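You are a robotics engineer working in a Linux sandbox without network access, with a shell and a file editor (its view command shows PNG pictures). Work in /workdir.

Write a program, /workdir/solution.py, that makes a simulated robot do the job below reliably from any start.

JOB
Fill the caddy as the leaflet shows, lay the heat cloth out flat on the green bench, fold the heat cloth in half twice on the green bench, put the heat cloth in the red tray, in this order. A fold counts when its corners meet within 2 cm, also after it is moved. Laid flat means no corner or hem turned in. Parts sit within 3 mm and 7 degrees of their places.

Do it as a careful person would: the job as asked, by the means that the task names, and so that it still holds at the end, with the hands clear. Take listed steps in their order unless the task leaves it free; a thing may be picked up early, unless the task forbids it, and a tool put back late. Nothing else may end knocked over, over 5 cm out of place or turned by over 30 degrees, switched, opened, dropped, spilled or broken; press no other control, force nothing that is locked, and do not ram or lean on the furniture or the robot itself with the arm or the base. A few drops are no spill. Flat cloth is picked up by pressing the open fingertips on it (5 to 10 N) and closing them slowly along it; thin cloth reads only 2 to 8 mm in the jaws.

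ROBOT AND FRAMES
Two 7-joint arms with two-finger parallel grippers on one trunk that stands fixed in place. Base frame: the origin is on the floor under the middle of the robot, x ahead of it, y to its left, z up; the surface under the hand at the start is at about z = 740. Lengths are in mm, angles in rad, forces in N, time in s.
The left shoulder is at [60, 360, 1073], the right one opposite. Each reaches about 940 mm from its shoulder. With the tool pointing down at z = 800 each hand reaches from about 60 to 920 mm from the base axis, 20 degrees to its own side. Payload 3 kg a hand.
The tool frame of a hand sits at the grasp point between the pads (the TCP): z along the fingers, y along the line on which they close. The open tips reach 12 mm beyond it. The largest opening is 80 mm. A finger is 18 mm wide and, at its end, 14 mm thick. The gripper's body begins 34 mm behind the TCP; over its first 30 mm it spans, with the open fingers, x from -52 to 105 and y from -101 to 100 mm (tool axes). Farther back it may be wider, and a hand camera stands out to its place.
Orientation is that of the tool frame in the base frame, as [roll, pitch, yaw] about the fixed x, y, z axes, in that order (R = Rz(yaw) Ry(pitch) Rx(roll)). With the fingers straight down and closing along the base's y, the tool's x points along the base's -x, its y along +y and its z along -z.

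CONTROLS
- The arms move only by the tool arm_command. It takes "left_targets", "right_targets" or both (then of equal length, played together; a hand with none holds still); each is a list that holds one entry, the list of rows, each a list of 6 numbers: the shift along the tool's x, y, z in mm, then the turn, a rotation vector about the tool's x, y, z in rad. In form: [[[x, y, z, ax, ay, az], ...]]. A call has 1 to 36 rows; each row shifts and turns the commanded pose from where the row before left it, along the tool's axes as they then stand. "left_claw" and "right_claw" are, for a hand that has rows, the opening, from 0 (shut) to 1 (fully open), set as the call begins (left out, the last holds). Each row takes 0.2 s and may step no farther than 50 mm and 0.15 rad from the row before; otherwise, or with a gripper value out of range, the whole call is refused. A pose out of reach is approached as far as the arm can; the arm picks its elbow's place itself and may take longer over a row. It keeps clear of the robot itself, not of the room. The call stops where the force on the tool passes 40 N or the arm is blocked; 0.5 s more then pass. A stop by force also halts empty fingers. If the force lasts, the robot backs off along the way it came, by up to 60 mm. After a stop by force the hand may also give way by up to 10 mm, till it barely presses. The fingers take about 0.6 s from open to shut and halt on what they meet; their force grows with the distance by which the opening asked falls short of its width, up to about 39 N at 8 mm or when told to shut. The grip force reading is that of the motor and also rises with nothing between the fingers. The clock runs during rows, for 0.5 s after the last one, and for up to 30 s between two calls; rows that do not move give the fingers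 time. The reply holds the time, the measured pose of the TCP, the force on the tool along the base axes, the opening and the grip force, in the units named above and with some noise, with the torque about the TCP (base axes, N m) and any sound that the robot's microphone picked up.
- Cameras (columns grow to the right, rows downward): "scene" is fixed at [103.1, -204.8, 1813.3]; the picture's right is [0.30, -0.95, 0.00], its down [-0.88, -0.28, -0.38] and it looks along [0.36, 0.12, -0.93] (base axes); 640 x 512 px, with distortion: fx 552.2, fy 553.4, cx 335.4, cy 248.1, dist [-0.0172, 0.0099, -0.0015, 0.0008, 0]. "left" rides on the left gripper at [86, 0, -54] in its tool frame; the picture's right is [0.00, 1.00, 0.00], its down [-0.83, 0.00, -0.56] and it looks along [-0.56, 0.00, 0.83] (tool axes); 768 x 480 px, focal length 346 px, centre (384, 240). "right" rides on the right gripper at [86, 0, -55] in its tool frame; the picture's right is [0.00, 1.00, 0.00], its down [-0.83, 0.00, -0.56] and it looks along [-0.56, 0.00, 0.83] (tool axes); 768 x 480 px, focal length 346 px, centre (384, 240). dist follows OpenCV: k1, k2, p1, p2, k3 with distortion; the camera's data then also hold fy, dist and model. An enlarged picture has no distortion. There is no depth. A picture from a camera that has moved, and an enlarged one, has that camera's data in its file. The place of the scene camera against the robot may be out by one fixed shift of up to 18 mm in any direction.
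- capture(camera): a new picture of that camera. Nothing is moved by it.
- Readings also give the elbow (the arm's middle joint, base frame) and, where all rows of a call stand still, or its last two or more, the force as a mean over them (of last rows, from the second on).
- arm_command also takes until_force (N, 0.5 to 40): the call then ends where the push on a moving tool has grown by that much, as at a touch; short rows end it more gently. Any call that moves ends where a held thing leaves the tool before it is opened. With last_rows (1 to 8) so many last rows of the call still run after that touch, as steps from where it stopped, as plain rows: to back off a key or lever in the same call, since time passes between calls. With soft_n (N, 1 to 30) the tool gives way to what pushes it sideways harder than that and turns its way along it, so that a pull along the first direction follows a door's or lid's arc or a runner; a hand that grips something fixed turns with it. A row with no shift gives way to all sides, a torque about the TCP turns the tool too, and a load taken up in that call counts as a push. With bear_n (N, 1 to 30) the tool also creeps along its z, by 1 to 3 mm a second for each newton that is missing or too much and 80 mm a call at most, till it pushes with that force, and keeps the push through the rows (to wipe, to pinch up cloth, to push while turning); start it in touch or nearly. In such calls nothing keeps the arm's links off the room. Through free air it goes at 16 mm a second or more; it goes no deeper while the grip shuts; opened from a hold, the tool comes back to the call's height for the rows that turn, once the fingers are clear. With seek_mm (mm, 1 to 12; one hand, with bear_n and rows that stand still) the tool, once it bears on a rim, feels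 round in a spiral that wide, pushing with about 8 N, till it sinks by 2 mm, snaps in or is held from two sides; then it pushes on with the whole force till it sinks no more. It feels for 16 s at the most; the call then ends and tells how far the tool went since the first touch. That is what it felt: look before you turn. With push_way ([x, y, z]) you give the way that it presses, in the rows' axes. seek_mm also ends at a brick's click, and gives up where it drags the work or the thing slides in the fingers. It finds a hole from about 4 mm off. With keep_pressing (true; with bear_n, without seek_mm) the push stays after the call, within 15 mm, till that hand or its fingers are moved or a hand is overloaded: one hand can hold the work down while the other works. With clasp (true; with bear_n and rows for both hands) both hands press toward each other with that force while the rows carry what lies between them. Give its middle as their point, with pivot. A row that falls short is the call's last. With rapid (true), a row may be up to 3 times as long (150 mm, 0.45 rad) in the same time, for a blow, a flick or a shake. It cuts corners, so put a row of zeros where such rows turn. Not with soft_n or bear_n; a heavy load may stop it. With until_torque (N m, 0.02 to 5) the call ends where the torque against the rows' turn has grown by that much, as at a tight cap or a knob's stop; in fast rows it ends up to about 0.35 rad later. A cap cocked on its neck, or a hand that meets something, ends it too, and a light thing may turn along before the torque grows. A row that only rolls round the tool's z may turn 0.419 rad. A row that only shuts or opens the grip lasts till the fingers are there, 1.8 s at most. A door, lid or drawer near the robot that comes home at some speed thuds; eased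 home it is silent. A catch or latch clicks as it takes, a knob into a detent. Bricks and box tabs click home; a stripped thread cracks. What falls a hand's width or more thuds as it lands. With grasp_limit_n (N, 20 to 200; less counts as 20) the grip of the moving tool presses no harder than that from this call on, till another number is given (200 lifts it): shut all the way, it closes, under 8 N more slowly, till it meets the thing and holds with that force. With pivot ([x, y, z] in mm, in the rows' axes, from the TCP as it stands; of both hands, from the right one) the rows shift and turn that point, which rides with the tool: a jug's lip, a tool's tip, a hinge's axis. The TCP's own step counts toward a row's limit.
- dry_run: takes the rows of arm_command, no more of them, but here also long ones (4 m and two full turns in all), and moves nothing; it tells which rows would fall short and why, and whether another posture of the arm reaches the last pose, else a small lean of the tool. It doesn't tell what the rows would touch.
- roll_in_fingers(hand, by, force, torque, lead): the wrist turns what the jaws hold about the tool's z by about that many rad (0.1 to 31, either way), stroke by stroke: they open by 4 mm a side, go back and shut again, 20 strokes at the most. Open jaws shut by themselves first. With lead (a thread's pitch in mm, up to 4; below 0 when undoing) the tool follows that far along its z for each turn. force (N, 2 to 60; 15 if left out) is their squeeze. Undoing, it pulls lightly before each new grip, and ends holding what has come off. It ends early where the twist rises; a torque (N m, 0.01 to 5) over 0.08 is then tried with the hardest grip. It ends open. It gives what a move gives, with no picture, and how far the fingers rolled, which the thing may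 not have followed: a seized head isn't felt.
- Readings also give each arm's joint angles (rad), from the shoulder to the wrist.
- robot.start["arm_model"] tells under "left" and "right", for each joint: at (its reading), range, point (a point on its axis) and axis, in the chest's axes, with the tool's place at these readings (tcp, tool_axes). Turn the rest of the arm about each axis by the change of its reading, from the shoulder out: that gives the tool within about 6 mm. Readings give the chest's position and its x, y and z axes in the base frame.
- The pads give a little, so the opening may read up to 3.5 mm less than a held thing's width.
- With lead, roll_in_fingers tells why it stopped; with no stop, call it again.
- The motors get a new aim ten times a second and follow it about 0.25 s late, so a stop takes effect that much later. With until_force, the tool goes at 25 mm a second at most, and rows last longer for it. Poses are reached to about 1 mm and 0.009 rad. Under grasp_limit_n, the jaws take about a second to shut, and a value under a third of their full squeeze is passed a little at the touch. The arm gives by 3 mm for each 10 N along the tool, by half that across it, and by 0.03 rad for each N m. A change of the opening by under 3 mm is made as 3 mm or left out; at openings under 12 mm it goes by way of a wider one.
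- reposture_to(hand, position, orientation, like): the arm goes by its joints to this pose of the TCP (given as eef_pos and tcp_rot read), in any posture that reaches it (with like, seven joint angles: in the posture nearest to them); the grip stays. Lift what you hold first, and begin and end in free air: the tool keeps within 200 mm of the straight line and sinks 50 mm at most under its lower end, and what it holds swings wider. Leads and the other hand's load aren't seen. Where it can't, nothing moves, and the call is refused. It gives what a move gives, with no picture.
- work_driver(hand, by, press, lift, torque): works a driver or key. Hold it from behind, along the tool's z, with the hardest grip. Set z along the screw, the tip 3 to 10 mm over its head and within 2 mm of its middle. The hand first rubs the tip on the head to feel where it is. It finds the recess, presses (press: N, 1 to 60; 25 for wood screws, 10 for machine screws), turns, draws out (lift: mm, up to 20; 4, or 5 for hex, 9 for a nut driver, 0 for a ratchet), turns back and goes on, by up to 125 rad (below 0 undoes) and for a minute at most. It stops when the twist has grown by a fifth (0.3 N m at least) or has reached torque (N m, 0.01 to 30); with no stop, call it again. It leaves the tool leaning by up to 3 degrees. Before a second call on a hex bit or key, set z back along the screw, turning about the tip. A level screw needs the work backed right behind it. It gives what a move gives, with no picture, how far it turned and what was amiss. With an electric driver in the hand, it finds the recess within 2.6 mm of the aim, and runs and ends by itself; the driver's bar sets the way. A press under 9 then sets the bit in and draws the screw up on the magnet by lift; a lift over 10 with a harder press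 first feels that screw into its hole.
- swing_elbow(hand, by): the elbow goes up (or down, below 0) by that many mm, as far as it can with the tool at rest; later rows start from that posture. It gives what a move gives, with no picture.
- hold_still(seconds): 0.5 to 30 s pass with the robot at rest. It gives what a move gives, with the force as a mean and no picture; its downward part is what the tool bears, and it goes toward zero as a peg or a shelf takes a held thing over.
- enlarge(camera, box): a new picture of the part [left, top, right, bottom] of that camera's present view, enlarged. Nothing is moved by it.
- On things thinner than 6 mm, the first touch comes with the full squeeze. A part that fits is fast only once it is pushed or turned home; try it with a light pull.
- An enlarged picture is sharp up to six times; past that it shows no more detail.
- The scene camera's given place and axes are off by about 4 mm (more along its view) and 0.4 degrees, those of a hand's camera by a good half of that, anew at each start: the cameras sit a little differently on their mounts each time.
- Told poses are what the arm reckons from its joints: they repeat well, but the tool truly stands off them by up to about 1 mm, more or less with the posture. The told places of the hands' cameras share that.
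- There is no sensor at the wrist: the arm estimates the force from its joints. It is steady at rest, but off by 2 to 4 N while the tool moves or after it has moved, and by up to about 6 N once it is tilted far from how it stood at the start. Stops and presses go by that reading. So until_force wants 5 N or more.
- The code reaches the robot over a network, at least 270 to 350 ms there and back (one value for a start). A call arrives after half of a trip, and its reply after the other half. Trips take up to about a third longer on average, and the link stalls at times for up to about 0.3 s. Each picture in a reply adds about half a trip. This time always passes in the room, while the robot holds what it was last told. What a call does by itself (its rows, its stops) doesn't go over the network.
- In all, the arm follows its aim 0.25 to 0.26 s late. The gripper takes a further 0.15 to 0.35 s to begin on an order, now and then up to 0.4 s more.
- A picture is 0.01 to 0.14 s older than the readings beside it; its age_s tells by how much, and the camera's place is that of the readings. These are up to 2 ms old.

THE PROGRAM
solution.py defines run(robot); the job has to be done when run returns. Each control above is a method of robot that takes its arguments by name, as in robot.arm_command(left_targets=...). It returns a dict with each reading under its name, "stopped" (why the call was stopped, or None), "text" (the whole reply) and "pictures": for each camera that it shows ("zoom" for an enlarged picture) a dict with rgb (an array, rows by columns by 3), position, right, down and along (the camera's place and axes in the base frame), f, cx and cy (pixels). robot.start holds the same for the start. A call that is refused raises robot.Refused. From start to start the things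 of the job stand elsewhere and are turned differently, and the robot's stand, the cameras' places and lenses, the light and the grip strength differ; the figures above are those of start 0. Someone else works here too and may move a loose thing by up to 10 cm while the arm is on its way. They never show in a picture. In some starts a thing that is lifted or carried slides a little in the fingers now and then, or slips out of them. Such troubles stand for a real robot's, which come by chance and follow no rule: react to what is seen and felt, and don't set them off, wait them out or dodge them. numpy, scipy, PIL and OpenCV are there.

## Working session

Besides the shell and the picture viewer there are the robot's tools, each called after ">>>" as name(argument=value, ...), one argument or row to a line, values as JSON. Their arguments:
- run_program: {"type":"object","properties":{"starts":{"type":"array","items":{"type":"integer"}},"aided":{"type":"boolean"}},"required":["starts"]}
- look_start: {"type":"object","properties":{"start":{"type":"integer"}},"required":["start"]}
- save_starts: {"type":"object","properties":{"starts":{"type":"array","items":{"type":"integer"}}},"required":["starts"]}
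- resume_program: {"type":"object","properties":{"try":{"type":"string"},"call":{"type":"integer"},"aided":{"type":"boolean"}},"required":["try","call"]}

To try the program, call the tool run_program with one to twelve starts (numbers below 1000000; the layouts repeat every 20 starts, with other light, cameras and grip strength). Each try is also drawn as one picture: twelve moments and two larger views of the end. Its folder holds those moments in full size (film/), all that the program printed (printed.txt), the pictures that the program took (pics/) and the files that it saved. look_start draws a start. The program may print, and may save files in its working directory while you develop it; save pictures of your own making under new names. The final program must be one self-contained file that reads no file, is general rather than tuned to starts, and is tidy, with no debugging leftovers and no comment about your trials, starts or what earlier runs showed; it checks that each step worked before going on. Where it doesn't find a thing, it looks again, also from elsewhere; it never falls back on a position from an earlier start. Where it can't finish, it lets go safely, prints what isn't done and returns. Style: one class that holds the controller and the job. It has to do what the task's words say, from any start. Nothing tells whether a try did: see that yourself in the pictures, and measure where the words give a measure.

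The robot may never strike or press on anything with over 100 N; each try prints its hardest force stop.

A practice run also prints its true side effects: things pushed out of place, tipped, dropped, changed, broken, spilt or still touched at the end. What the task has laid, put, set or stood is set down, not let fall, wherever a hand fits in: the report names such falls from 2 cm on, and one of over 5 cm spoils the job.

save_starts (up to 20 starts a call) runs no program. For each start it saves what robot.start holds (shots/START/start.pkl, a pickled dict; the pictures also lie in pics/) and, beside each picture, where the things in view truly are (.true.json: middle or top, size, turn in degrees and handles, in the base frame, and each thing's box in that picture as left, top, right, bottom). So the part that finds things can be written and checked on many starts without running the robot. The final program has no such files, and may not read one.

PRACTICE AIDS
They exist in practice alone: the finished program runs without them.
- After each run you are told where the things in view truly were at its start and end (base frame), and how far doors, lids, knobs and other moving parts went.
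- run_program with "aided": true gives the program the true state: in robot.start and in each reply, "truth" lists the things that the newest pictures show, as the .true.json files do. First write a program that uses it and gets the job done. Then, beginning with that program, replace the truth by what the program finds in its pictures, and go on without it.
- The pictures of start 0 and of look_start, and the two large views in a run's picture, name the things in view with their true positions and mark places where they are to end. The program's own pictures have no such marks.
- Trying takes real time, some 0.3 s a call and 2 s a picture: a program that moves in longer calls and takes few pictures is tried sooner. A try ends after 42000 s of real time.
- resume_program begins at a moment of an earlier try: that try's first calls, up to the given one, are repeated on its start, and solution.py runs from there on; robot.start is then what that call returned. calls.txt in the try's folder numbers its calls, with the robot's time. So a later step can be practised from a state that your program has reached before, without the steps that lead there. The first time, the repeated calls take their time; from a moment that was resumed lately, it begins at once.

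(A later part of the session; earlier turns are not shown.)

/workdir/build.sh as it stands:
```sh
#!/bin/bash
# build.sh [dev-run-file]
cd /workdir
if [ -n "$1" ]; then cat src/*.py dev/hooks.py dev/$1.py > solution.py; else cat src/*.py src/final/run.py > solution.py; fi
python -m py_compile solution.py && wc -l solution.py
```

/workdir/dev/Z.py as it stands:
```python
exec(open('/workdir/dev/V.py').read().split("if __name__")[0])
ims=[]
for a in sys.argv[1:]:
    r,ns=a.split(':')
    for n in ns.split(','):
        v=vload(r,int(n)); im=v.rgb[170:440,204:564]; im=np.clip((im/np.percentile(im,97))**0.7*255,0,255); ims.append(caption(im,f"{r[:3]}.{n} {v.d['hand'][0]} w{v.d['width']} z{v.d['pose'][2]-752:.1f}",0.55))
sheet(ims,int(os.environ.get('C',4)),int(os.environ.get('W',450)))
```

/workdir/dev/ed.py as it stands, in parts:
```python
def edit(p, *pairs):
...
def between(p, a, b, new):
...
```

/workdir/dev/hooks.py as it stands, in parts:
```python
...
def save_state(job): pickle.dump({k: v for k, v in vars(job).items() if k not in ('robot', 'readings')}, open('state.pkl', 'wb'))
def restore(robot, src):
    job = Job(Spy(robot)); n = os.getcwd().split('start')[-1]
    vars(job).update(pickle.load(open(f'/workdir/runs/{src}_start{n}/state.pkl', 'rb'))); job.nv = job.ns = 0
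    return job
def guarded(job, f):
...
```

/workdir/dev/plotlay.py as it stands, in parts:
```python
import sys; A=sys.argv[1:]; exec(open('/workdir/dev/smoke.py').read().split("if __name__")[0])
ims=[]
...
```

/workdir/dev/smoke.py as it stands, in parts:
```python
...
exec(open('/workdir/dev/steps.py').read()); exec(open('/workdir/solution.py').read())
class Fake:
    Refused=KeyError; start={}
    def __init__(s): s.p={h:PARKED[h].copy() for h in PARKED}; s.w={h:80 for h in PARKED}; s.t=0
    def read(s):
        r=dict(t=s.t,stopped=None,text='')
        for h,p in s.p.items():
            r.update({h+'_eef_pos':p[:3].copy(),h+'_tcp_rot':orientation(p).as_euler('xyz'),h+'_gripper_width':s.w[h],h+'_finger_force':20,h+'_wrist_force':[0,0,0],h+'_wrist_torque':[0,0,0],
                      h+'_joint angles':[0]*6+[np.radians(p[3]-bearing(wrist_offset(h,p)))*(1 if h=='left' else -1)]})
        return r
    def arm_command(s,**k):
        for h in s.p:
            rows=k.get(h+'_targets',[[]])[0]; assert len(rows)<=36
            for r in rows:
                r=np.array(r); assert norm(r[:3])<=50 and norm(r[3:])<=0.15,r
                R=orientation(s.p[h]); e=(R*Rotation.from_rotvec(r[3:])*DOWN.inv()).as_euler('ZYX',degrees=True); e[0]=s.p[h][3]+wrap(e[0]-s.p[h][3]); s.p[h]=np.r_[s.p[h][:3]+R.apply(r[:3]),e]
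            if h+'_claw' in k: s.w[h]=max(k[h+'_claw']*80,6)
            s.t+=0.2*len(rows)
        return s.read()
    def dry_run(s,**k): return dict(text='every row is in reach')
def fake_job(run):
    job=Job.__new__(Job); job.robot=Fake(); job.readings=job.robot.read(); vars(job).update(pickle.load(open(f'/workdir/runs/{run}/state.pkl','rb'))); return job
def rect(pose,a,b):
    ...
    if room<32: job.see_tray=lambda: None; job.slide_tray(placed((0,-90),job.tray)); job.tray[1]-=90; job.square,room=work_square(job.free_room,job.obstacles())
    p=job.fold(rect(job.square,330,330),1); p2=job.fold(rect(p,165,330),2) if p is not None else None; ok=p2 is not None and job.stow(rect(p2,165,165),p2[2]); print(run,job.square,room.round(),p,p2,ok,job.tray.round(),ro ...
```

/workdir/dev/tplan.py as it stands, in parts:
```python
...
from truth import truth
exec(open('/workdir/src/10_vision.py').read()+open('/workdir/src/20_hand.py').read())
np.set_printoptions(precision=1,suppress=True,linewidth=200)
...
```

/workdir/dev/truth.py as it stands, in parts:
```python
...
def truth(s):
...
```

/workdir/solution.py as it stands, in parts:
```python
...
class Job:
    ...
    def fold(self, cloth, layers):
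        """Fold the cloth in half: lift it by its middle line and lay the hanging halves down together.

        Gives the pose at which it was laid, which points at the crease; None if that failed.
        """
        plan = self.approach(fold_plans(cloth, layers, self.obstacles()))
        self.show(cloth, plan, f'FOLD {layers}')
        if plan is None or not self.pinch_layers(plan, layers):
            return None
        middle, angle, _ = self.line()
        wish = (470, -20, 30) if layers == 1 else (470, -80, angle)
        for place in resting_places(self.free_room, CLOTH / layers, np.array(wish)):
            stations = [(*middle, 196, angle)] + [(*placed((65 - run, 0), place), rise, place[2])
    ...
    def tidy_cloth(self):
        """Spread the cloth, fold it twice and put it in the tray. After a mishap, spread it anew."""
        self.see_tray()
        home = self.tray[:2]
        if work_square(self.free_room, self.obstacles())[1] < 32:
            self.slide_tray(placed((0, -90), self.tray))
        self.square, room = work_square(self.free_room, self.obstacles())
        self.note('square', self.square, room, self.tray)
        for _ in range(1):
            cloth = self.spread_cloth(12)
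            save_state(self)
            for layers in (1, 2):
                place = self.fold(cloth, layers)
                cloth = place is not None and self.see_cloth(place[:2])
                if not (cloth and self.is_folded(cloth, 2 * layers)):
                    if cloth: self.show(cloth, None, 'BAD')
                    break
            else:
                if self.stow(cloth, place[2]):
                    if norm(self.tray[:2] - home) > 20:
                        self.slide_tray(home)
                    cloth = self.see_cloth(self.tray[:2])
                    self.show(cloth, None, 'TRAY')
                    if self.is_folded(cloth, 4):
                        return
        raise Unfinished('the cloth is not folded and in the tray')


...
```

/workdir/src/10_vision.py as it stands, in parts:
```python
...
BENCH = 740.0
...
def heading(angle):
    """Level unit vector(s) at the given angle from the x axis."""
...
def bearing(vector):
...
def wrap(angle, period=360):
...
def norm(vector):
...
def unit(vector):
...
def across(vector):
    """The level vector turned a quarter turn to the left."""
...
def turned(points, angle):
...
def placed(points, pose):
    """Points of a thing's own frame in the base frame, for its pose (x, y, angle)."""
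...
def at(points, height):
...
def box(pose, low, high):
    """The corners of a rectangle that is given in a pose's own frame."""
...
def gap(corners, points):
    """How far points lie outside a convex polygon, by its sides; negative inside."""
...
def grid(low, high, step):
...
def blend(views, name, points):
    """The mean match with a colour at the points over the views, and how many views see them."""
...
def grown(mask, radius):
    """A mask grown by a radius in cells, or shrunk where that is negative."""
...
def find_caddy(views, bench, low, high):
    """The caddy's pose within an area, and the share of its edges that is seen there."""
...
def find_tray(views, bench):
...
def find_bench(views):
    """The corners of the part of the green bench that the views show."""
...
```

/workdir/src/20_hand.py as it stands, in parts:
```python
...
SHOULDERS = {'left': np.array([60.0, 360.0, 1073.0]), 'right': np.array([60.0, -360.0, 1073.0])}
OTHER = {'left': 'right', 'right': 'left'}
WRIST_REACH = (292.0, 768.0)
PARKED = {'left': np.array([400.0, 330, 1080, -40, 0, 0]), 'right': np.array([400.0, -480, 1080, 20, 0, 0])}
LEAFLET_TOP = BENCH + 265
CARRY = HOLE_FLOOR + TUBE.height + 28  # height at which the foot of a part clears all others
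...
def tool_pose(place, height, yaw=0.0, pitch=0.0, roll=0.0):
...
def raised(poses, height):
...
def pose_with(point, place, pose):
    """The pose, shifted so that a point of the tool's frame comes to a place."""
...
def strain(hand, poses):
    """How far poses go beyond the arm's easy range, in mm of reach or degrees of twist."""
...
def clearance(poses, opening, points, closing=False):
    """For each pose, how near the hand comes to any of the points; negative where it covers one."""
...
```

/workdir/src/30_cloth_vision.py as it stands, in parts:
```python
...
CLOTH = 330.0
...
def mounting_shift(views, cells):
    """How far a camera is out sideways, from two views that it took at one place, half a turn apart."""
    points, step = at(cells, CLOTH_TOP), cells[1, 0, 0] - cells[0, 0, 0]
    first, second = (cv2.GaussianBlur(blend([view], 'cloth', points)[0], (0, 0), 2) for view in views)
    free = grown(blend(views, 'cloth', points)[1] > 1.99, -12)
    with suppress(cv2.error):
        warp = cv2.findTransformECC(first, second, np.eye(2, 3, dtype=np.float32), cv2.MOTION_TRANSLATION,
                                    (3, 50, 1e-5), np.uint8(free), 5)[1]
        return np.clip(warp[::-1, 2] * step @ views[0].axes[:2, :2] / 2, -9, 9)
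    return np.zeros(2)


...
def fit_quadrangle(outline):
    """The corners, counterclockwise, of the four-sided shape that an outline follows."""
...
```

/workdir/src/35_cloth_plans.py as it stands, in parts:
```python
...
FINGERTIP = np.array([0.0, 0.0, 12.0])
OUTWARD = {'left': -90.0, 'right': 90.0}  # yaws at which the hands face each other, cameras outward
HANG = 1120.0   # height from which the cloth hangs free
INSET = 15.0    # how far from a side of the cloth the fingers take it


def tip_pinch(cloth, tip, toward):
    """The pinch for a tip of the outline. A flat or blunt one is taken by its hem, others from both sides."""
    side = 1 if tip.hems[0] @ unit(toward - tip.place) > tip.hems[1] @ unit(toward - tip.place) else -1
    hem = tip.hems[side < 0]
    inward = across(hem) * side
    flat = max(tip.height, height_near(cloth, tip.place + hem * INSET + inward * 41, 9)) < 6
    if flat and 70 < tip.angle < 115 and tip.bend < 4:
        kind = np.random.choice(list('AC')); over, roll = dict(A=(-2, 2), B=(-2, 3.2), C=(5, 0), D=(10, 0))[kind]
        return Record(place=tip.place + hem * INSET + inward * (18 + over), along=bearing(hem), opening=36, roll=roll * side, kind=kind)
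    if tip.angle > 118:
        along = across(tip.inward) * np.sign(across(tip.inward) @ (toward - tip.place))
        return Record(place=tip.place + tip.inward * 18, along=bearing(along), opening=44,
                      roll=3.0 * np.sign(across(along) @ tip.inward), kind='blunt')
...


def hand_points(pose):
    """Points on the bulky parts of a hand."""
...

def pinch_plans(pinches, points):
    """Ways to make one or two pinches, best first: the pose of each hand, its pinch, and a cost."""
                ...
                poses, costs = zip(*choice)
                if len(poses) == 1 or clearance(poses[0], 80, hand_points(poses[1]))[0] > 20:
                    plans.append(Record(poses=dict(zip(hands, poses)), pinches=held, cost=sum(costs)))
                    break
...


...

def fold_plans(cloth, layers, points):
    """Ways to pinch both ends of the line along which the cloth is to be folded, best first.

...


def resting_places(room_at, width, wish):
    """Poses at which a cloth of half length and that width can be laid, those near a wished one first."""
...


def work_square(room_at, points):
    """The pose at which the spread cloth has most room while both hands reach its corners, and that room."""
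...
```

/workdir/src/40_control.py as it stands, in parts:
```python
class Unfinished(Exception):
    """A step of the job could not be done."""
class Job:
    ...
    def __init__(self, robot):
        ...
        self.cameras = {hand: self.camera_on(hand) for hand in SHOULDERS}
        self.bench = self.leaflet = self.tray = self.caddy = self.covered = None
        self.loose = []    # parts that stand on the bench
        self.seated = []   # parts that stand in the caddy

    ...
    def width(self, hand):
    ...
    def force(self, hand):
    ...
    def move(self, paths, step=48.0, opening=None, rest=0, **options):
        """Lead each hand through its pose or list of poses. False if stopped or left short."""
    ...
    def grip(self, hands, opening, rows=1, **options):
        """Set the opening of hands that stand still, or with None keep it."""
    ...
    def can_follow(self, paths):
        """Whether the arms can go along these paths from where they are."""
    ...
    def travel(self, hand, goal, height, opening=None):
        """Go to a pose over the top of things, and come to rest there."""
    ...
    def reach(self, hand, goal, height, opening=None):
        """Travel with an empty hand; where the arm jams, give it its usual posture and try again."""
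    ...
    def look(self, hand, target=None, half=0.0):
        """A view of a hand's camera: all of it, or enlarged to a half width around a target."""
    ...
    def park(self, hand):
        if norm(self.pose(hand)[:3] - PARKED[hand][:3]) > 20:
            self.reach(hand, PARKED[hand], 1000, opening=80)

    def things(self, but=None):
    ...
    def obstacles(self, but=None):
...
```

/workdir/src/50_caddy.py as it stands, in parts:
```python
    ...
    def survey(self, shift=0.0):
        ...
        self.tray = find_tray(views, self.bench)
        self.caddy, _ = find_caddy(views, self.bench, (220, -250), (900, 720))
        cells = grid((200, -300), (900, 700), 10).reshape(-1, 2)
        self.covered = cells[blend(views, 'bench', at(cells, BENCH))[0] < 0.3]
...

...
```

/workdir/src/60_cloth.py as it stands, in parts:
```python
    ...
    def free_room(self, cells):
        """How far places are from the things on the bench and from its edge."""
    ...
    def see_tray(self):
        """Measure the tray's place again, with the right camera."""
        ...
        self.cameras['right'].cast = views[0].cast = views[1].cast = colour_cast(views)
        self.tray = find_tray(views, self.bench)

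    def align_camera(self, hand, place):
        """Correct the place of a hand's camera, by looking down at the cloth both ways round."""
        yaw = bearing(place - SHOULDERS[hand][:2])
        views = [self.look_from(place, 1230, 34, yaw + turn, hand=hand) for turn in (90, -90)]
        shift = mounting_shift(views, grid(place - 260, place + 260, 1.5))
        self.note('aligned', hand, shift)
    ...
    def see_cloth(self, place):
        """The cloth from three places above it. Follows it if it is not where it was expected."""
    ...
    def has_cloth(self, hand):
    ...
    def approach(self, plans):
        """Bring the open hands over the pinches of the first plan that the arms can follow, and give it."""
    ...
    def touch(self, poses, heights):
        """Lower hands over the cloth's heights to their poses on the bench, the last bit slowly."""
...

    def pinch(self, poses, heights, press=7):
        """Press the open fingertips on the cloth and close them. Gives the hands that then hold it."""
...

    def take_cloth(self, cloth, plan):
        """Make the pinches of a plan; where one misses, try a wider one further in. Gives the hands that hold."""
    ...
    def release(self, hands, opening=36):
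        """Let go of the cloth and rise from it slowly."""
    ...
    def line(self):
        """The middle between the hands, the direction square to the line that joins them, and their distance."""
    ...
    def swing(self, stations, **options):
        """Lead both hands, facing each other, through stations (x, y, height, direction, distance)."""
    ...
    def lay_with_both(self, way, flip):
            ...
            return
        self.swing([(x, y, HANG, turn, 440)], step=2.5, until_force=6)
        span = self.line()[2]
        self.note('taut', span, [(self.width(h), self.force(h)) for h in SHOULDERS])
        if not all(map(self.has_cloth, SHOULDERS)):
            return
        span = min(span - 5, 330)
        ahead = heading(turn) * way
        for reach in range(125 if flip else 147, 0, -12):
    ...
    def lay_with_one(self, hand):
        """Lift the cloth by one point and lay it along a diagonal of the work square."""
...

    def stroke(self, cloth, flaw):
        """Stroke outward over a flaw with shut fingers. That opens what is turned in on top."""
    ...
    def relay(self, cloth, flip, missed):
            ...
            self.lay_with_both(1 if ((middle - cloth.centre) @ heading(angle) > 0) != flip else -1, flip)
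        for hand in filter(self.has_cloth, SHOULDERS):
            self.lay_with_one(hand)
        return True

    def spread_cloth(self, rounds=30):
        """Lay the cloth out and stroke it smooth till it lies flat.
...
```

```bash
cd /workdir && cp -r src /tmp/src_ctx7 && cat > /tmp/e.py <<'E'
exec(open('/workdir/dev/ed.py').read())
# ---- vision
edit('30_cloth_vision.py',
 ("blend([view], 'cloth', points)[0], (0, 0), 2) for view in views)", "blend([view], 'bench', points)[0], (0, 0), 2) for view in views)"),
 ("free = grown(blend(views, 'cloth', points)[1] > 1.99, -12)", "free = grown(blend(views, 'bench', points)[1] > 1.99, -12)"))
# ---- hand
edit('20_hand.py', ("PARKED = {'left': np.array([400.0, 330, 1080, -40, 0, 0]), 'right': np.array([400.0, -480, 1080, 20, 0, 0])}\n",
  "OUTWARD = {'left': -90.0, 'right': 90.0}  # yaws at which the hands face each other, cameras outward\n"))
edit('40_control.py',
 ("        self.bench = self.leaflet = self.tray = self.caddy = self.covered = None\n",
  "        self.parking = {'left': tool_pose((400, 330), 1080, -40), 'right': tool_pose((400, -350), 1080, 20)}\n"
  "        self.bench = self.leaflet = self.tray = self.caddy = self.covered = self.square = None\n"),
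 ("""        if norm(self.pose(hand)[:3] - PARKED[hand][:3]) > 20:
            self.reach(hand, PARKED[hand], 1000, opening=80)
""", """        \"\"\"Take a hand out of the way; first straight away from the other one, if that is near.\"\"\"
        pose, away = self.pose(hand), self.pose(hand)[:3] - self.pose(OTHER[hand])[:3]
        if norm(pose[:3] - self.parking[hand][:3]) > 20:
            if norm(away) < 230:
                aside = pose + np.r_[unit(away[:2]) * 100, 0, 0.4 * (OUTWARD[hand] - pose[3]), 0, 0]
                self.travel(hand, raised(aside, max(pose[2], 930)), 930)
            self.reach(hand, self.parking[hand], 1000, opening=80)
"""))
edit('50_caddy.py', ("        self.caddy, _ = find_caddy(views, self.bench, (220, -250), (900, 720))\n",
  "        self.parking['right'][1] = max(self.tray[1] - 60, -480)\n        self.caddy, _ = find_caddy(views, self.bench, (220, -250), (900, 720))\n"))
# ---- plans
edit('35_cloth_plans.py',
 ("OUTWARD = {'left': -90.0, 'right': 90.0}  # yaws at which the hands face each other, cameras outward\n", ""),
 ("""        kind = np.random.choice(list('AC')); over, roll = dict(A=(-2, 2), B=(-2, 3.2), C=(5, 0), D=(10, 0))[kind]
        return Record(place=tip.place + hem * INSET + inward * (18 + over), along=bearing(hem), opening=36, roll=roll * side, kind=kind)
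""", """        return Record(place=tip.place + hem * INSET + inward * 16, along=bearing(hem), opening=36, roll=2.0 * side, kind='corner')
"""),
 ("def pinch_plans(pinches, points):", "def pinch_plans(pinches, points, apart=20):"),
 ("hand_points(poses[1]))[0] > 20:\n                    plans.append(Record(", "hand_points(poses[1]))[0] > apart:\n                    plans.append(Record("))
between('35_cloth_plans.py', 'def fold_plans', 'def resting_places', '''def fold_plans(cloth, crease, points):
    """Ways to pinch both ends of the line along which the cloth is to be folded, best first.

    A cloth with a crease, which lies in the given direction, is folded across it; the first pinch
    is then at the crease. The fin of a pinch is the cloth that will stand above the fingertips.
    """
    corners = fit_quadrangle(cloth.outline)
    middles = (corners + np.roll(corners, -1, 0)) / 2
    if crease is None:
        lines, grips = [middles[::2], middles[1::2]], [(INSET, 40, FIN)] * 2
    else:
        index = (middles @ heading(crease)).argmax()
        lines, grips = [middles[[index, index - 2]]], [(16, 42, FIN), (24, 56, 2 * FIN)]
    plans = []
    for ends, apart in product(lines, (4, 24)):
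        pinches = [Record(place=end + unit(other - end) * inset, along=bearing(other - end), opening=opening,
                          roll=0.0, fin=fin, kind='fold') for end, other, (inset, opening, fin) in zip(ends, ends[::-1], grips)]
        plans += pinch_plans(pinches, points, apart)
    return sorted(plans, key=lambda plan: plan.cost)


def folding_paths(plan, place, rest):
    """Each hand's way to lift the cloth, lay it at a pose, and smooth the fin forward at a height.

    The way down is flat at first, so that the hem trails, and then drags the layers no more.
    """
    left, right = plan.poses['left'], plan.poses['right']
    middle, turn = (left + right)[:2] / 2, place[2] + 90 - bearing(left - right)
    paths = {}
    for hand, pose in plan.poses.items():
        fin = plan.pinches[hand].fin
        more = fin - FIN
        stations = [(-240, 196 - more), (-240, 171 - more), (-82 - more / 3, 110 - more * 2 / 3),
                    (-38 - more * 2 / 3, 60 - more / 3), (-7 - more, 20), (-more, 7),
                    (8 - more, 0.55 * fin), (15 + fin / 2 - more, fin / 2), (20 + FIN, rest)]
        paths[hand] = np.array([pose + (0, 0, 196 - more, 0, 0, 0)] + [
            np.r_[placed((65 + ahead, 0), place) + turned(pose[:2] - middle, wrap(turn)),
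                  pose[2:] + (rise, wrap(turn), 0, 0)] for ahead, rise in stations])
    return paths


''')
edit('35_cloth_plans.py', ("INSET = 15.0    # how far from a side of the cloth the fingers take it\n",
 "INSET = 15.0    # how far from a side of the cloth the fingers take it\nFIN = 16.0      # height of the ridge that a pinch raises\n"))
# ---- cloth
edit('60_cloth.py',
 ("self.tray = find_tray(views, self.bench)", "self.tray = find_tray(views, find_bench(views))"),
 ('''    def align_camera(self, hand, place):
        """Correct the place of a hand's camera, by looking down at the cloth both ways round."""
        yaw = bearing(place - SHOULDERS[hand][:2])
''', '''    def align_camera(self, hand):
        """Correct the place of a hand's camera, by looking down at the bench both ways round."""
        place = (SHOULDERS[hand][:2] + (420, 0)) * (1, 0.45)
        yaw = bearing(place - SHOULDERS[hand][:2])
'''),
 ("grid(place - 260, place + 260, 1.5))", "grid(place - 300, place + 300, 1.5))"))
between('60_cloth.py', '    def pinch(self', '    def take_cloth', '''    def pinch(self, poses, heights):
        """Raise a ridge of cloth between the pressed fingertips, ease off and shut them on it.

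        Gives the hands that then hold it.
        """
        if not self.touch(poses, heights):
            return []
        self.grip(poses, None, rows=3, bear_n=7)
        pressed = {hand: self.pose(hand) for hand in poses}
        self.note('pressed', [(h, self.pose(h)[2].round(1), self.force(h)) for h in poses])
        self.grip(poses, 17, rows=2, bear_n=7)
        self.shut_on_ridge(pressed)
        return [hand for hand in poses if self.has_cloth(hand)]

    def shut_on_ridge(self, pressed):
        """Rise a little from the poses at which the hands bore down, and shut them."""
        rise = 2.0 if self.readings['stopped'] else 4.1  # a stop has already taken the give out of the arms
        self.move({hand: pose + (0, 0, rise, 0, 0, 0) for hand, pose in pressed.items()}, step=4, rest=2)
        self.grip(pressed, 0, rows=2)
        self.note('pinch', [(h, self.pose(h)[2].round(1), self.width(h), self.readings[h + '_finger_force']) for h in pressed])

''')
edit('60_cloth.py',
 ('''        self.swing([(x, y, HANG, turn, 440)], step=2.5, until_force=6)
        span = self.line()[2]
''', '''        taut = self.swing([(x, y, HANG, turn, CLOTH - 2 * INSET + 8)], step=2.5, until_force=6)
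        span = self.line()[2] - (0 if taut else 12)
'''.replace('taut = self', 'loose = self').replace('if taut else', 'if loose else')),
 ("        span = min(span - 5, 330)\n", ""))
E
python /tmp/e.py && cat > src/70_fold.py <<'E'

    # ------------------------------------------------------------ folding the cloth

    def pinch_doubled(self, plan):
        """Take both layers of a cloth that is folded once. True if both hands have them.

        Pressed fingers move only the upper layer, except at the crease. So the crease is lifted
        first; that raises both layers like a tent, which the other hand squeezes without pressing.
        """
        (closed, at_crease), (loose, at_hems) = plan.poses.items()
        self.move({closed: at_crease + (0, 0, 25, 0, 0, 0), loose: at_hems + (0, 0, 45, 0, 0, 0)}, step=20)
        if not self.pinch({closed: at_crease}, {closed: 8}) or not 3.2 < self.width(closed) < 8:
            return False
        self.move({closed: at_crease + (0, 0, 52, 0, 0, 0)}, step=6, rest=2)
        self.move({loose: at_hems + (0, 0, 14, 0, 0, 0)}, step=6, rest=2)
        self.grip([loose], 20, rows=2)
        self.grip([loose], 0, rows=2)
        self.note('tent', [self.width(h) for h in plan.poses], self.truth())
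        if self.has_cloth(loose) and self.width(loose) > 3.2:
            return True
        self.grip([loose], 56, rows=2)
        self.move({closed: at_crease + (0, 0, 7, 0, 0, 0)}, step=6)
        return False

    def plan_laying(self, plan, width, wish, room_at):
        """The pose near a wished one at which the arms can lay the fold, and their paths; or None twice."""
        for place in resting_places(room_at, width, np.array(wish)):
            paths = folding_paths(plan, place, 4 if width == CLOTH else 7)
            if all(strain(hand, path).max() < 0 and clearance(path[2:], 40, self.obstacles()).min() > 8
                   for hand, path in paths.items()) and self.can_follow(paths):
                return place, paths
        return None, None

    def fold(self, cloth, crease, wish, room_at):
        """Fold the cloth in half: lift it by its middle line and lay the hanging halves down together.

        Gives the pose at which it was laid, which points at the new crease; None if that failed.
        """
        hands = list(SHOULDERS)
        plan = self.approach(fold_plans(cloth, crease, self.obstacles()))
        self.show(cloth, plan, f'FOLD {crease}')
        if plan is None:
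            return None
        place, paths = self.plan_laying(plan, CLOTH if crease is None else CLOTH / 2, wish, room_at)
        if place is None:
            return None
        self.note('fold to', place)
        if not (len(self.pinch(plan.poses, dict.fromkeys(hands, 4))) == 2 if crease is None else self.pinch_doubled(plan)):
            self.release(hands)
            return None
        for first, last, step, rest in ((0, 1, 15, 0), (1, 3, 30, 4), (3, 5, 35, 0), (5, 7, 18, 0)):
            arrived = self.move({hand: path[first:last] for hand, path in paths.items()}, step=step, rest=rest)
            self.note('folding', [self.width(h) for h in hands], self.truth())
            if last < 7 and not (arrived and all(map(self.has_cloth, hands))):
                self.put_cloth_down()
                return None
        self.grip(hands, 30, rows=2)
        self.move({hand: path[7:] for hand, path in paths.items()}, step=4, rest=2)
        self.rise(hands)
        return place

    def is_folded(self, cloth, length):
        """Whether the cloth is a neat rectangle of half its width and the given length."""
        corners = fit_quadrangle(cloth.outline)
        sides = np.sort(norm(np.roll(corners, -1, 0) - corners))
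        self.note('FOLDED', length, sides, KDTree(cloth.outline).query(corners)[0], self.truth())
        self.show(cloth, None, f'{sides.round()}')
        return bool(np.all(np.abs(sides - np.repeat((CLOTH / 2, length), 2) - 3) < 25))

    def stow(self, cloth, crease):
        """Scoop the folded cloth up by the middle of its last crease and draw it into the tray."""
        corners = fit_quadrangle(cloth.outline)
        middles = (corners + np.roll(corners, -1, 0)) / 2
        index = (middles @ heading(crease)).argmax()
        inward = across(unit(corners[index - 3] - corners[index]))
        pinch = Record(place=middles[index] + inward * 18, along=bearing(inward) - 90, opening=40, roll=4.0, kind='scoop')
        plan = self.approach([plan for plan in pinch_plans([pinch], self.obstacles()) if 'right' in plan.poses])
        self.show(cloth, plan, 'STOW')
        if plan is None or not self.touch(plan.poses, {'right': 10}):
            return False
        self.grip(['right'], None, rows=3, bear_n=6)
        pose = self.pose('right')
        for opening in (33, 26, 19):  # the inner finger stays where it is; the outer one pushes all layers up
            pose = pose + np.r_[inward * 3.5, 0, 0, 0, 0]
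            self.move({'right': raised(pose, self.pose('right')[2])}, step=2, opening=opening, rest=1, bear_n=6)
            self.note('scoop', self.pose('right')[2], self.width('right'), self.nv + 1); self.look('right', at(pose, BENCH + 10), 75)
        self.shut_on_ridge({'right': pose})
        self.look('right', at(pose, BENCH + 10), 75)
        if not self.has_cloth('right') or self.width('right') < 4:
            self.release(['right'])
            return False
        toward = bearing(self.tray[:2] - pose[:2])
        angle = toward + wrap(self.tray[2] - toward, 90)
        path = [raised(pose, 800), pose + (0, 0, 190, 0, 0, 0)] + [
            tool_pose(placed((ahead, 0), (*self.tray[:2], angle)), height, pose[3] + wrap(angle - bearing(-inward)))
            for ahead, height in ((-170, 940), (-170, 912), (-60, 872), (55, 775), (70, 765))]
        for part, step in ((path[:2], 12), (path[2:4], 22), (path[4:], 18)):
            self.move({'right': part}, step=step, rest=2)
            self.note('stowing', self.width('right'), self.truth())
            if not self.has_cloth('right'):
                return False
        self.release(['right'], 30)
        return True

    def slide_tray(self, goal):
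        """Push the tray sideways to a place, by its left wall, with the open fingers."""
        shift = turned(goal[:2] - self.tray[:2], -self.tray[2])[1]
        if abs(shift) < 15:
            return
        way = np.sign(shift)
        start, end, clear = (tool_pose(placed((0, 113 - 11 * way + y), self.tray), BENCH + 26, self.tray[2] + 90)
                             for y in (-20 * way, shift, shift - 8 * way))
        self.park('left')
        self.reach('right', raised(start, 830), 950, 70)
        if self.move({'right': start}, step=5, until_force=10):
            self.move({'right': [end, clear]}, step=8)
        self.rise(['right'])
        self.see_tray()
        self.note('tray', self.tray, goal)

    def fold_twice(self, cloth, tray_place):
        """Make both folds, the second clear of the tray's place. Gives the cloth and its last crease, or None."""
        def room_beside_tray(cells):
            return np.minimum(self.free_room(cells), gap(box(tray_place, (-115, -115), (115, 115)), cells))

        crease = None
        for length, wish, room_at in ((CLOTH, (480, -60, 45), self.free_room),
                                      (CLOTH / 2, (480, -80, -30), room_beside_tray)):
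            place = self.fold(cloth, crease, wish, room_at)
            if place is None:
                return None
            cloth, crease = self.see_cloth(place[:2]), place[2]
            if not self.is_folded(cloth, length):
                return None
        return cloth, crease

    def tidy_cloth(self):
        """Spread the cloth, fold it twice and put it in the tray. After a mishap, spread it anew."""
        self.see_tray()
        for hand in SHOULDERS:
            self.align_camera(hand)
        self.see_tray()
        self.home = self.tray
        if work_square(self.free_room, self.obstacles())[1] < 32:
            self.slide_tray(placed((0, -90), self.tray))
        self.square, room = work_square(self.free_room, self.obstacles())
        self.note('square', self.square, room, self.tray)
        cloth = self.spread_cloth(14)
        save_state(self)
        self.finish(cloth)

    def finish(self, cloth):
        folded = self.fold_twice(cloth, self.home)
        self.slide_tray(self.home)
        if folded and self.stow(*folded):
            if self.is_folded(self.see_cloth(self.tray[:2]), CLOTH / 2):
                return
        raise Unfinished('the cloth is not folded and in the tray')
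E
python - <<'E'
exec(open('/workdir/dev/ed.py').read())
edit('60_cloth.py', ('''        for hand in filter(self.has_cloth, SHOULDERS):
            self.lay_with_one(hand)
        return True
''', '''        self.put_cloth_down()
        return True
'''), ('''    def stroke(self, cloth, flaw):''', '''    def put_cloth_down(self):
        """If the cloth is still held, lay it out with one hand."""
        holding = list(filter(self.has_cloth, SHOULDERS))
        if holding:
            self.grip(holding[1:] or [OTHER[holding[0]]], 50, rows=2)
            self.lay_with_one(holding[0])

    def stroke(self, cloth, flaw):'''))
edit('dev/hooks.py', ("job.nv = job.ns = 0\n", "job.nv = job.ns = 0; job.parking['right'][1] = max(job.tray[1] - 60, -480)\n"))
edit('dev/smoke.py', ("class Fake:", "PARKED={'left': tool_pose((400, 330), 1080, -40), 'right': tool_pose((400, -350), 1080, 20)}\nclass Fake:"), ("job.readings=job.robot.read();", "job.readings=job.robot.read(); job.parking=PARKED; job.nv=0; job.look=lambda *a: None;"))
between('dev/smoke.py', "    p=job.fold(rect", None, "    p=job.fold(rect(job.square,330,330),None,(480,-60,45),job.free_room); p2=job.fold(rect(p,165,330),p[2],(480,-80,-30),job.free_room) if p is not None else None; ok=p2 is not None and job.stow(rect(p2,165,165),p2[2]); print(run,job.square,room.round(),p,p2,ok,job.tray.round(),round(time.time()-t,1))\n")
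E
cat > dev/run_fold.py <<'E'
def exp(job):
    job.home = job.tray.copy()
    if job.cameras['right'].cast is None: job.see_tray()
    job.align_camera('left')
    job.finish(job.see_cloth(job.square[:2])); job.note('ALL DONE')
def run(robot): guarded(restore(robot, '043'), exp)
E
ls runs/043*/state.pkl | wc -l; python dev/smoke.py $(cd runs; ls 043*/state.pkl | cut -d/ -f1)
```

```text
9
2001 solution.py
043_start113 [ 480. -150.   25.] 38.0 [ 490. -170.   45.] [ 490. -150.  -30.] True [ 440. -534.   -2.] 5.1
043_start114 [ 540. -100.    0.] 52.0 [590. -70.  45.] [530. -90. -30.] True [ 539. -474.    0.] 1.7
043_start115 [480. -40.  20.] 44.0 [490. -70.  60.] [470. -90. -30.] True [ 434. -417.    0.] 3.0
043_start116 [ 540. -120.    5.] 41.0 [590. -70.  45.] [530. -90. -30.] True [ 539. -471.    0.] 1.7
043_start117 [ 550. -150.    0.] 43.0 None None False [ 542. -474.    0.] 5.6
043_start120 [ 480. -120.   20.] 38.0 [470. -70.  15.] [470. -90. -30.] True [ 440. -483.    2.] 2.6
043_start122 [570. -20.   0.] 33.0 [590.  10.  15.] [590. -30. -30.] True [ 593. -333.    0.] 2.3
043_start123 [550. -20.   0.] 33.0 [470. -10.  75.] [470. -50. -30.] True [ 443. -333.    0.] 2.8
043_start125 [ 530. -220.    0.] 45.0 [ 610. -170.   45.] None False [ 542. -555.    2.] 4.6
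```

```bash
cd /workdir && ./build.sh run_fold
```

```text
2003 solution.py
```

>>> resume_program(
  try="043_start116",
  call=186,
  aided=true,
)

```text
start 116: the program ran to its end; ended at 584 s after 80 calls; force stops 0; side effects: kit tray was pushed out of place; picture: runs/073_start116/film.png
truly, at the start (base frame, mm): wooden caddy middle [519.0, 327.0, 757.0], turned -82.0 degrees; green stringer tube middle [617.0, 415.0, 797.0], turned -101.0 degrees; red stringer tube middle [622.0, 293.0, 797.0], turned -71.0 degrees; blue stringer tube middle [617.0, 201.0, 797.0], turned -62.0 degrees; black stringer tube middle [615.0, 124.0, 797.0], turned -69.0 degrees; short candle middle [412.0, 466.0, 779.0], turned -113.0 degrees; short candle middle [356.0, 261.0, 779.0], turned -127.0 degrees; candle block middle [559.0, 172.0, 765.0], turned -37.0 degrees; glue bottle middle [445.0, 543.0, 784.0], turned 109.0 degrees; heat cloth middle [537.0, -24.0, 759.0], its own corners [[526.0, 71.0, 747.0], [455.0, -52.0, 741.0], [499.0, -168.0, 741.0], [672.0, 14.0, 741.0]], 30% lying open; green bench top [670.0, -7.0, 740.0], turned 90.0 degrees; kit tray top [540.0, -385.0, 744.0], turned -90.0 degrees; leaflet middle [829.0, 302.0, 873.0], turned -99.0 degrees; red tray middle [540.0, -385.0, 755.0], turned -90.0 degrees
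truly, at the end (base frame, mm): wooden caddy middle [519.0, 328.0, 757.0], turned -83.0 degrees; green stringer tube middle [556.0, 269.0, 805.0], turned -104.0 degrees; red stringer tube middle [539.0, 394.0, 805.0], turned -71.0 degrees; blue stringer tube middle [550.0, 311.0, 805.0], turned -63.0 degrees; black stringer tube middle [545.0, 352.0, 805.0], turned -62.0 degrees; short candle middle [490.0, 343.0, 787.0], turned -150.0 degrees; short candle middle [484.0, 384.0, 787.0], turned -128.0 degrees; candle block middle [493.0, 306.0, 773.0], turned -82.0 degrees; glue bottle middle [500.0, 264.0, 792.0], turned 107.0 degrees; heat cloth middle [553.0, -92.0, 745.0], its own corners [[436.0, -110.0, 742.0], [462.0, -136.0, 742.0], [441.0, -62.0, 741.0], [440.0, -109.0, 741.0]], 28% lying open; green bench top [670.0, -7.0, 740.0], turned 90.0 degrees; kit tray top [541.0, -470.0, 744.0], turned -90.0 degrees; red tray middle [541.0, -470.0, 755.0], turned -90.0 degrees
```

```bash
cd /workdir && cut -c1-260 runs/073_start116/log.txt; C=4 python dev/S.py '073*' 380
```

```text
[421] aligned left [0.29 0.44]
[433] cloth (([ 548.5 , -108.72]), (1.0087092516069789))
[446] STEP 1 [[370.0, 50.0, 741.0], [400.0, -282.0, 741.0], [727.0, -261.0, 747.0], [702.0, 63.0, 741.0]] {'right': (([ 562., -258.,  752.,   95.,    0.,    0.]), 40), 'left': (([536.,  41., 752., -85.,   0.,   0.]), 40)}
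[446] fold to [590. -70.  45.]
[453] pressed [('right', (753.8), ([-1.5, -0.4,  7.1])), ('left', (754.1), ([-1. ,  0.5,  6.3]))]
[460] pinch [('right', (755.0), 2.5, 22.8), ('left', (754.9), 2.5, 23.0)]
[463] folding [2.5, 2.5] ([[530, 62, 783], [552, -267, 784], [573, -274, 784], [534, 54, 786]], [9, 22, 322, 330, 330, 339], 0.1)
[467] folding [2.5, 2.5] ([[340, -79, 756], [566, -318, 760], [589, -309, 758], [348, -82, 758]], [9, 25, 321, 329, 331, 339], 0.1)
[471] folding [2.5, 2.5] ([[397, -22, 741], [637, -251, 742], [643, -253, 741], [407, -17, 741]], [6, 11, 328, 332, 334, 337], 0.43)
[474] folding [2.5, 2.5] ([[408, -11, 742], [648, -244, 742], [655, -246, 741], [417, -8, 741]], [7, 10, 330, 334, 337, 341], 0.5)
[500] cloth (([587.64, -74.54]), (0.5192407024793388))
[500] FOLDED 330.0 [163.33 167.56 334.95 340.26] [4.67 8.73 1.03 0.93] ([[408, -11, 742], [648, -244, 742], [654, -246, 741], [417, -8, 741]], [6, 10, 330, 334, 336, 340], 0.51)
[500] STEP 2 [[408.0, -11.0, 742.0], [648.0, -244.0, 742.0], [654.0, -246.0, 741.0], [417.0, -8.0, 741.0]] None
[515] STEP 3 [[408.0, -11.0, 742.0], [648.0, -244.0, 742.0], [654.0, -246.0, 741.0], [417.0, -8.0, 741.0]] {'left': (([ 635.,  -28.,  752., -135.,    0.,    0.]), 42), 'right': (([ 546., -117.,  752.,   45.,    0.,    0.]), 56)}
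[515] fold to [530. -90. -30.]
[522] pressed [('left', (754.4), ([0.2, 0.7, 8. ]))]
[528] pinch [('left', (754.8), 3.6, 23.1)]
[538] tent [3.6, 6.3] ([[445, -27, 742], [642, -212, 741], [661, -217, 741], [450, -24, 741]], [6, 20, 269, 270, 286, 288], 0.41)
[542] folding [3.6, 6.3] ([[529, -127, 788], [549, -125, 790], [584, -103, 752], [542, -123, 784]], [9, 14, 20, 56, 56, 70], 0.08)
[546] folding [3.6, 6.1] ([[333, -71, 763], [350, -65, 766], [365, -29, 741], [342, -62, 758]], [12, 14, 18, 44, 46, 57], 0.08)
[549] folding [3.6, 6.1] ([[410, -128, 742], [429, -123, 741], [403, -61, 741], [410, -118, 743]], [10, 20, 20, 57, 67, 67], 0.22)
[551] folding [4.2, 6.1] ([[418, -118, 741], [445, -134, 742], [417, -61, 741], [420, -109, 742]], [9, 31, 35, 48, 57, 78], 0.25)
[581] cloth (([552.31, -94.49]), (0.2860996326905418))
[581] FOLDED 165.0 [167.87 169.33 173.88 202.62] [20.72  5.74  1.53  8.38] ([[436, -110, 742], [462, -136, 742], [441, -62, 741], [440, -109, 741]], [4, 35, 37, 47, 48, 77], 0.28)
[581] STEP 4 [[436.0, -110.0, 742.0], [462.0, -136.0, 742.0], [441.0, -62.0, 741.0], [440.0, -109.0, 741.0]] None
[581] UNFINISHED the cloth is not folded and in the tray
[581] end
```

View /workdir/v/m.png

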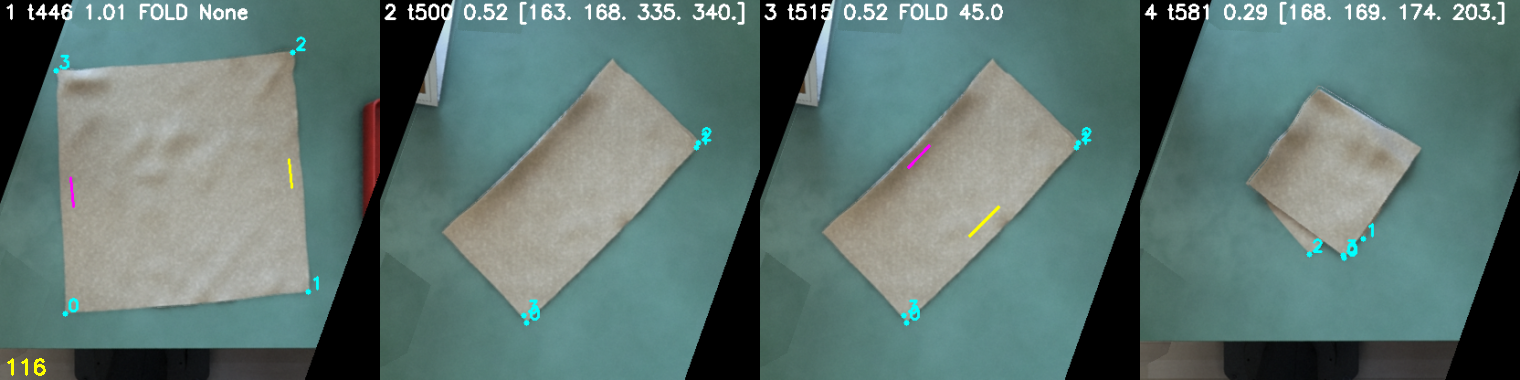

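```bash
cd /workdir; cut -c1-230 runs/046*/log.txt | tail -22; sed -n 1,45p dev/run_rev.py
```

```text
[475] FOLDED ([[415, -55, 741], [653, -253, 743], [658, -272, 741], [416, -47, 743]], [8, 20, 310, 314, 326, 330], 0.51)
[496] cloth (([ 586.45, -110.42]), (0.5153093434343434))
[509] STEP 2 [[415.0, -55.0, 741.0], [653.0, -253.0, 743.0], [658.0, -272.0, 741.0], [416.0, -47.0, 743.0]] {'left': (([ 521.,   40.,  754., -131.,    0.,    4.]), 44), 'right': (([432., -63., 754.,  49.,   0.,  -4.]), 44)}
[515] touched [('left', (754.6), ([-0.2, -0.1,  4.6])), ('right', (755.3), ([-0.7, -2. ,  4.9]))]
[517] pressed [('left', (754.5), ([-0.5,  0.6,  7.6]), ([ 0.23,  0.04, -0.07])), ('right', (755.0), ([-0.4, -1.9, 10.4]), ([-0.34,  0.01, -0.21]))]
[523] pinch [('left', (753.6), 7.6, 4.7), ('right', (754.3), 1.9, 21.4)]
[524] way 1.0 -40.66 [-19.85  -0.33] [7.6, 1.9] ([[420, -79, 754], [654, -245, 743], [660, -261, 741], [429, -56, 740]], [17, 28, 287, 294, 301, 309], 0.5)
[524] to [530. -90. -15.]
[528] folding [7.1, 1.9] ([[450, -105, 851], [652, -244, 743], [658, -260, 741], [521, -2, 746]], [17, 163, 268, 275, 282, 292], 0.43)
[533] folding [6.7, 1.9] ([[407, -150, 1072], [416, -102, 751], [433, -19, 741], [426, 16, 973]], [85, 194, 235, 252, 325, 357], 0.09)
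[536] folding [6.7, 1.9] ([[612, -204, 899], [424, -112, 747], [425, -26, 741], [597, -44, 806]], [86, 185, 186, 195, 259, 303], 0.38)
[536] goal [-40.45 -10.19] -75.0
[543] move (['stopped in row 8 (left hand): the arm was blocked (arm near the other arm); the commanded pose is now the measured one'], [('left', ([ 614.,  -79.,  881., -149.,   -0.,    4.]), ([ 493.,  -83.,  768., -180.,    0.,  
[543] over ([[501, -144, 881], [423, -111, 747], [424, -25, 741], [526, -52, 797]], [86, 119, 127, 129, 159, 199], 0.32)
[551] down ([[501, -144, 760], [424, -113, 747], [409, -10, 741], [581, -27, 770]], [84, 104, 142, 164, 175, 180], 0.35) [([-0.1,  0.4,  6.7]), ([ 0.3, -0.1,  1.2])]
[556] open ([[505, -166, 742], [425, -116, 748], [404, -9, 741], [565, -16, 763]], [95, 109, 163, 163, 173, 187], 0.35)
[561] ERR 2 left [([-47. , 147.5,  19. ]), ([101. ,  87.5,   1. ])]
[561] ERR 2 right [([101. ,  87.5,   1. ]), ([-47. , 147.5,  19. ])]
[561] FOLDED ([[502, -164, 742], [425, -117, 747], [404, -9, 741], [562, -16, 760]], [90, 110, 159, 161, 171, 183], 0.36)
[582] cloth (([524.02, -57.  ]), (0.3626320018365473))
[582] STEP 3 [[502.0, -164.0, 742.0], [425.0, -117.0, 747.0], [404.0, -9.0, 741.0], [562.0, -16.0, 760.0]] None
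[582] end
def C4(job):
    t = [t for t in job.robot.capture(camera='scene')['truth'] if 'own_corners' in t]
    return np.array(t[0]['own_corners'])
def hem_plans(cloth, layers, points, over, w):
    corners = fit_quadrangle(cloth.outline)
    plans = []
    for i in range(4):
        ends = corners[[i, i - 3]]
        if layers == 1 or norm(ends[1] - ends[0]) < 0.75 * CLOTH:
            inward = across(unit(ends[1] - ends[0]))
            for plan in pinch_plans([Record(place=end + unit(other - end) * 17 + inward * (w / 2 + over), along=bearing(other - end), corner=end,
                                         opening=w, roll=side * (0 if over > 0 else 2.0 * layers), kind=f'F{layers}')
                                  for end, other, side in ((*ends, 1), (*ends[::-1], -1))], points):
                plan.inward = inward; plans.append(plan)
    return sorted(plans, key=lambda plan: plan.cost)
def snaps(job, half=45):
    for hand in SHOULDERS: job.look(hand, job.pose(hand)[:3] - (0, 0, 5), half)
def rfold(job, cloth, layers, over, w, wish):
    H = list(SHOULDERS)
    plan = job.approach(hem_plans(cloth, layers, job.obstacles(), over, w))
    job.show(cloth, plan, f'FOLD {layers}')
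    c0 = C4(job)
    held = {h: np.argsort(norm(c0[:, :2] - plan.pinches[h].corner))[:layers] for h in H}
    free = {h: np.argsort(norm(c0[:, :2] - plan.pinches[h].corner - plan.inward * 330))[:layers] for h in H}
    job.pinch(plan.poses, dict.fromkeys(H, 4 * layers), 9)
    job.grip(H, 0, rows=2)
    snaps(job)
    middle, angle, span = job.line()
    way = np.sign(plan.inward @ heading(angle))
    offset = turned(np.mean([p.corner for p in plan.pinches.values()], 0) - middle, -angle)
    job.note('way', way, angle, offset, [job.width(h) for h in H], job.truth())
    for place in resting_places(job.free_room, CLOTH / layers, np.array(wish)):
        spot = lambda run: placed((way * (run - 82), 0), place)
        stations = [(*(middle + plan.inward * 40), 100, angle), (*spot(-20), 335, place[2]), (*spot(-20), 318, place[2]), (*spot(190), 145, place[2]), (*spot(15), 8, place[2])]
        paths = job.carried(stations)
        if all(strain(hand, path).max() < 0 and clearance(path[2:], 40, job.obstacles()).min() > 8 for hand, path in paths.items()) and job.can_follow(paths): break
    else: raise Unfinished('no place')
    job.note('to', place)
    z0 = job.pose('left')[2]
    for part, step, rest in ((slice(0, 1), 22, 0), (slice(1, 3), 30, 6), (slice(3, 4), 45, 2)):
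        job.move({hand: path[part] for hand, path in paths.items()}, step=step, rest=rest)
        job.note('folding', [job.width(h) for h in H], job.truth())
    for h in H: job.look(h)
    snaps(job)
    c = C4(job); t = {h: c[free[h], :2].mean(0) for h in H}
```

```bash
cd /workdir && cat > dev/lab_base.py <<'E'
def C4(job):
    t = [t for t in job.robot.capture(camera='scene')['truth'] if 'own_corners' in t]
    return np.array(t[0]['own_corners'])
class Lab:
    def __init__(s, job):
        s.job = job; s.c = c = C4(job); a, b = (c[0] + c[3])[:2] / 2, (c[1] + c[2])[:2] / 2
        s.u = unit(b - a); s.v = across(s.u); s.mid = (c[2] + c[3])[:2] / 2
        job.note('start', s.uv(c))
    def uv(s, c): return np.c_[(c[:, :2] - s.mid) @ s.u, (c[:, :2] - s.mid) @ s.v, c[:, 2] - 741][[0, 3, 1, 2]].round().astype(int).tolist()
    def P(s, h, v, z=0, u=0, pitch=0, roll=0, turn=0):
        place = s.mid + s.v * v + s.u * u
        return pose_with(FINGERTIP, at(place, BENCH + z + 9 * abs(np.sin(np.radians(pitch)))), tool_pose(place, 0, bearing(s.u) + OUTWARD[h] + turn, pitch, roll))
    def state(s, tag, hand='right', half=75):
        j = s.job
        j.note(tag, [(j.pose(h)[2].round(1), j.width(h)) for h in SHOULDERS], s.uv(C4(j)), 'view', j.nv + 1)
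        j.look(hand, at(j.pose(hand), min(j.pose(hand)[2] - 10, BENCH + 10) if j.pose(hand)[2] < 830 else j.pose(hand)[2] - 30), half)
    def drag(s, h, d, F=5):
        j = s.job; j.grip([h], None, rows=3, bear_n=F)
        j.move({h: j.pose(h) + np.r_[s.v * d, 0, 0, 0, 0]}, step=3, rest=2, bear_n=F)
def run(robot):
    guarded(restore(robot, '043'), lambda job: exp(job, Lab(job)))
E
cat > dev/mk.sh <<'E'
#!/bin/bash
cd /workdir; cat dev/lab_base.py - > dev/run_lab2.py; cp dev/run_lab2.py /tmp/lab_$(ls runs | tail -1).py; ./build.sh run_lab2
E
cat > dev/L2.sh <<'E'
#!/bin/bash
cd /workdir; a=""; for r in "$@"; do d=$(ls -d runs/$r* | tail -1); grep -v "end$\|\] grip\|\] pressed\|STEP\|cloth (" $d/log.txt | cut -d' ' -f2- | cut -c1-220 | tr -d "'"; a="$a $r:$(grep ' view ' $d/log.txt | awk '{print $NF}' | paste -sd,)"; done
C=${C:-6} W=${W:-260} python dev/Z.py $a
E
chmod +x dev/mk.sh dev/L2.sh; dev/mk.sh <<'E'
def exp(job, L):
    R, S = 'right', 'left'
    job.move({R: job.way(R, job.pose(R), L.P(R, -20, 50), 960), S: job.way(S, job.pose(S), L.P(S, 150, 80), 960)}, opening=40, rest=1)
    L.state('before')
    job.move({S: L.P(S, 108, 20, pitch=-5)}, step=10)
    job.touch({S: L.P(S, 108, pitch=-5)}, {S: 8}); L.drag(S, 30); L.state('held back')
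    job.move({S: job.pose(S) + (0, 0, 15, 0, 0, 0)}, step=4, rest=3); L.state('let go')
    job.touch({S: L.P(S, 138, pitch=-5)}, {S: 8}); L.drag(S, -30)
    job.move({S: [job.pose(S) + (0, 0, 15, 0, 0, 0), L.P(S, 200, 80)]}, step=10, rest=3); L.state('restored')
    job.move({R: L.P(R, 20, 20)}, step=10)
    job.touch({R: L.P(R, 20)}, {R: 8}); L.drag(R, 28); L.state('pushed')
    job.move({R: [job.pose(R) + (0, 0, 15, 0, 0, 0), L.P(R, -20, 50)]}, step=5, rest=3); L.state('let go')
E
```

```text
2030 solution.py
```

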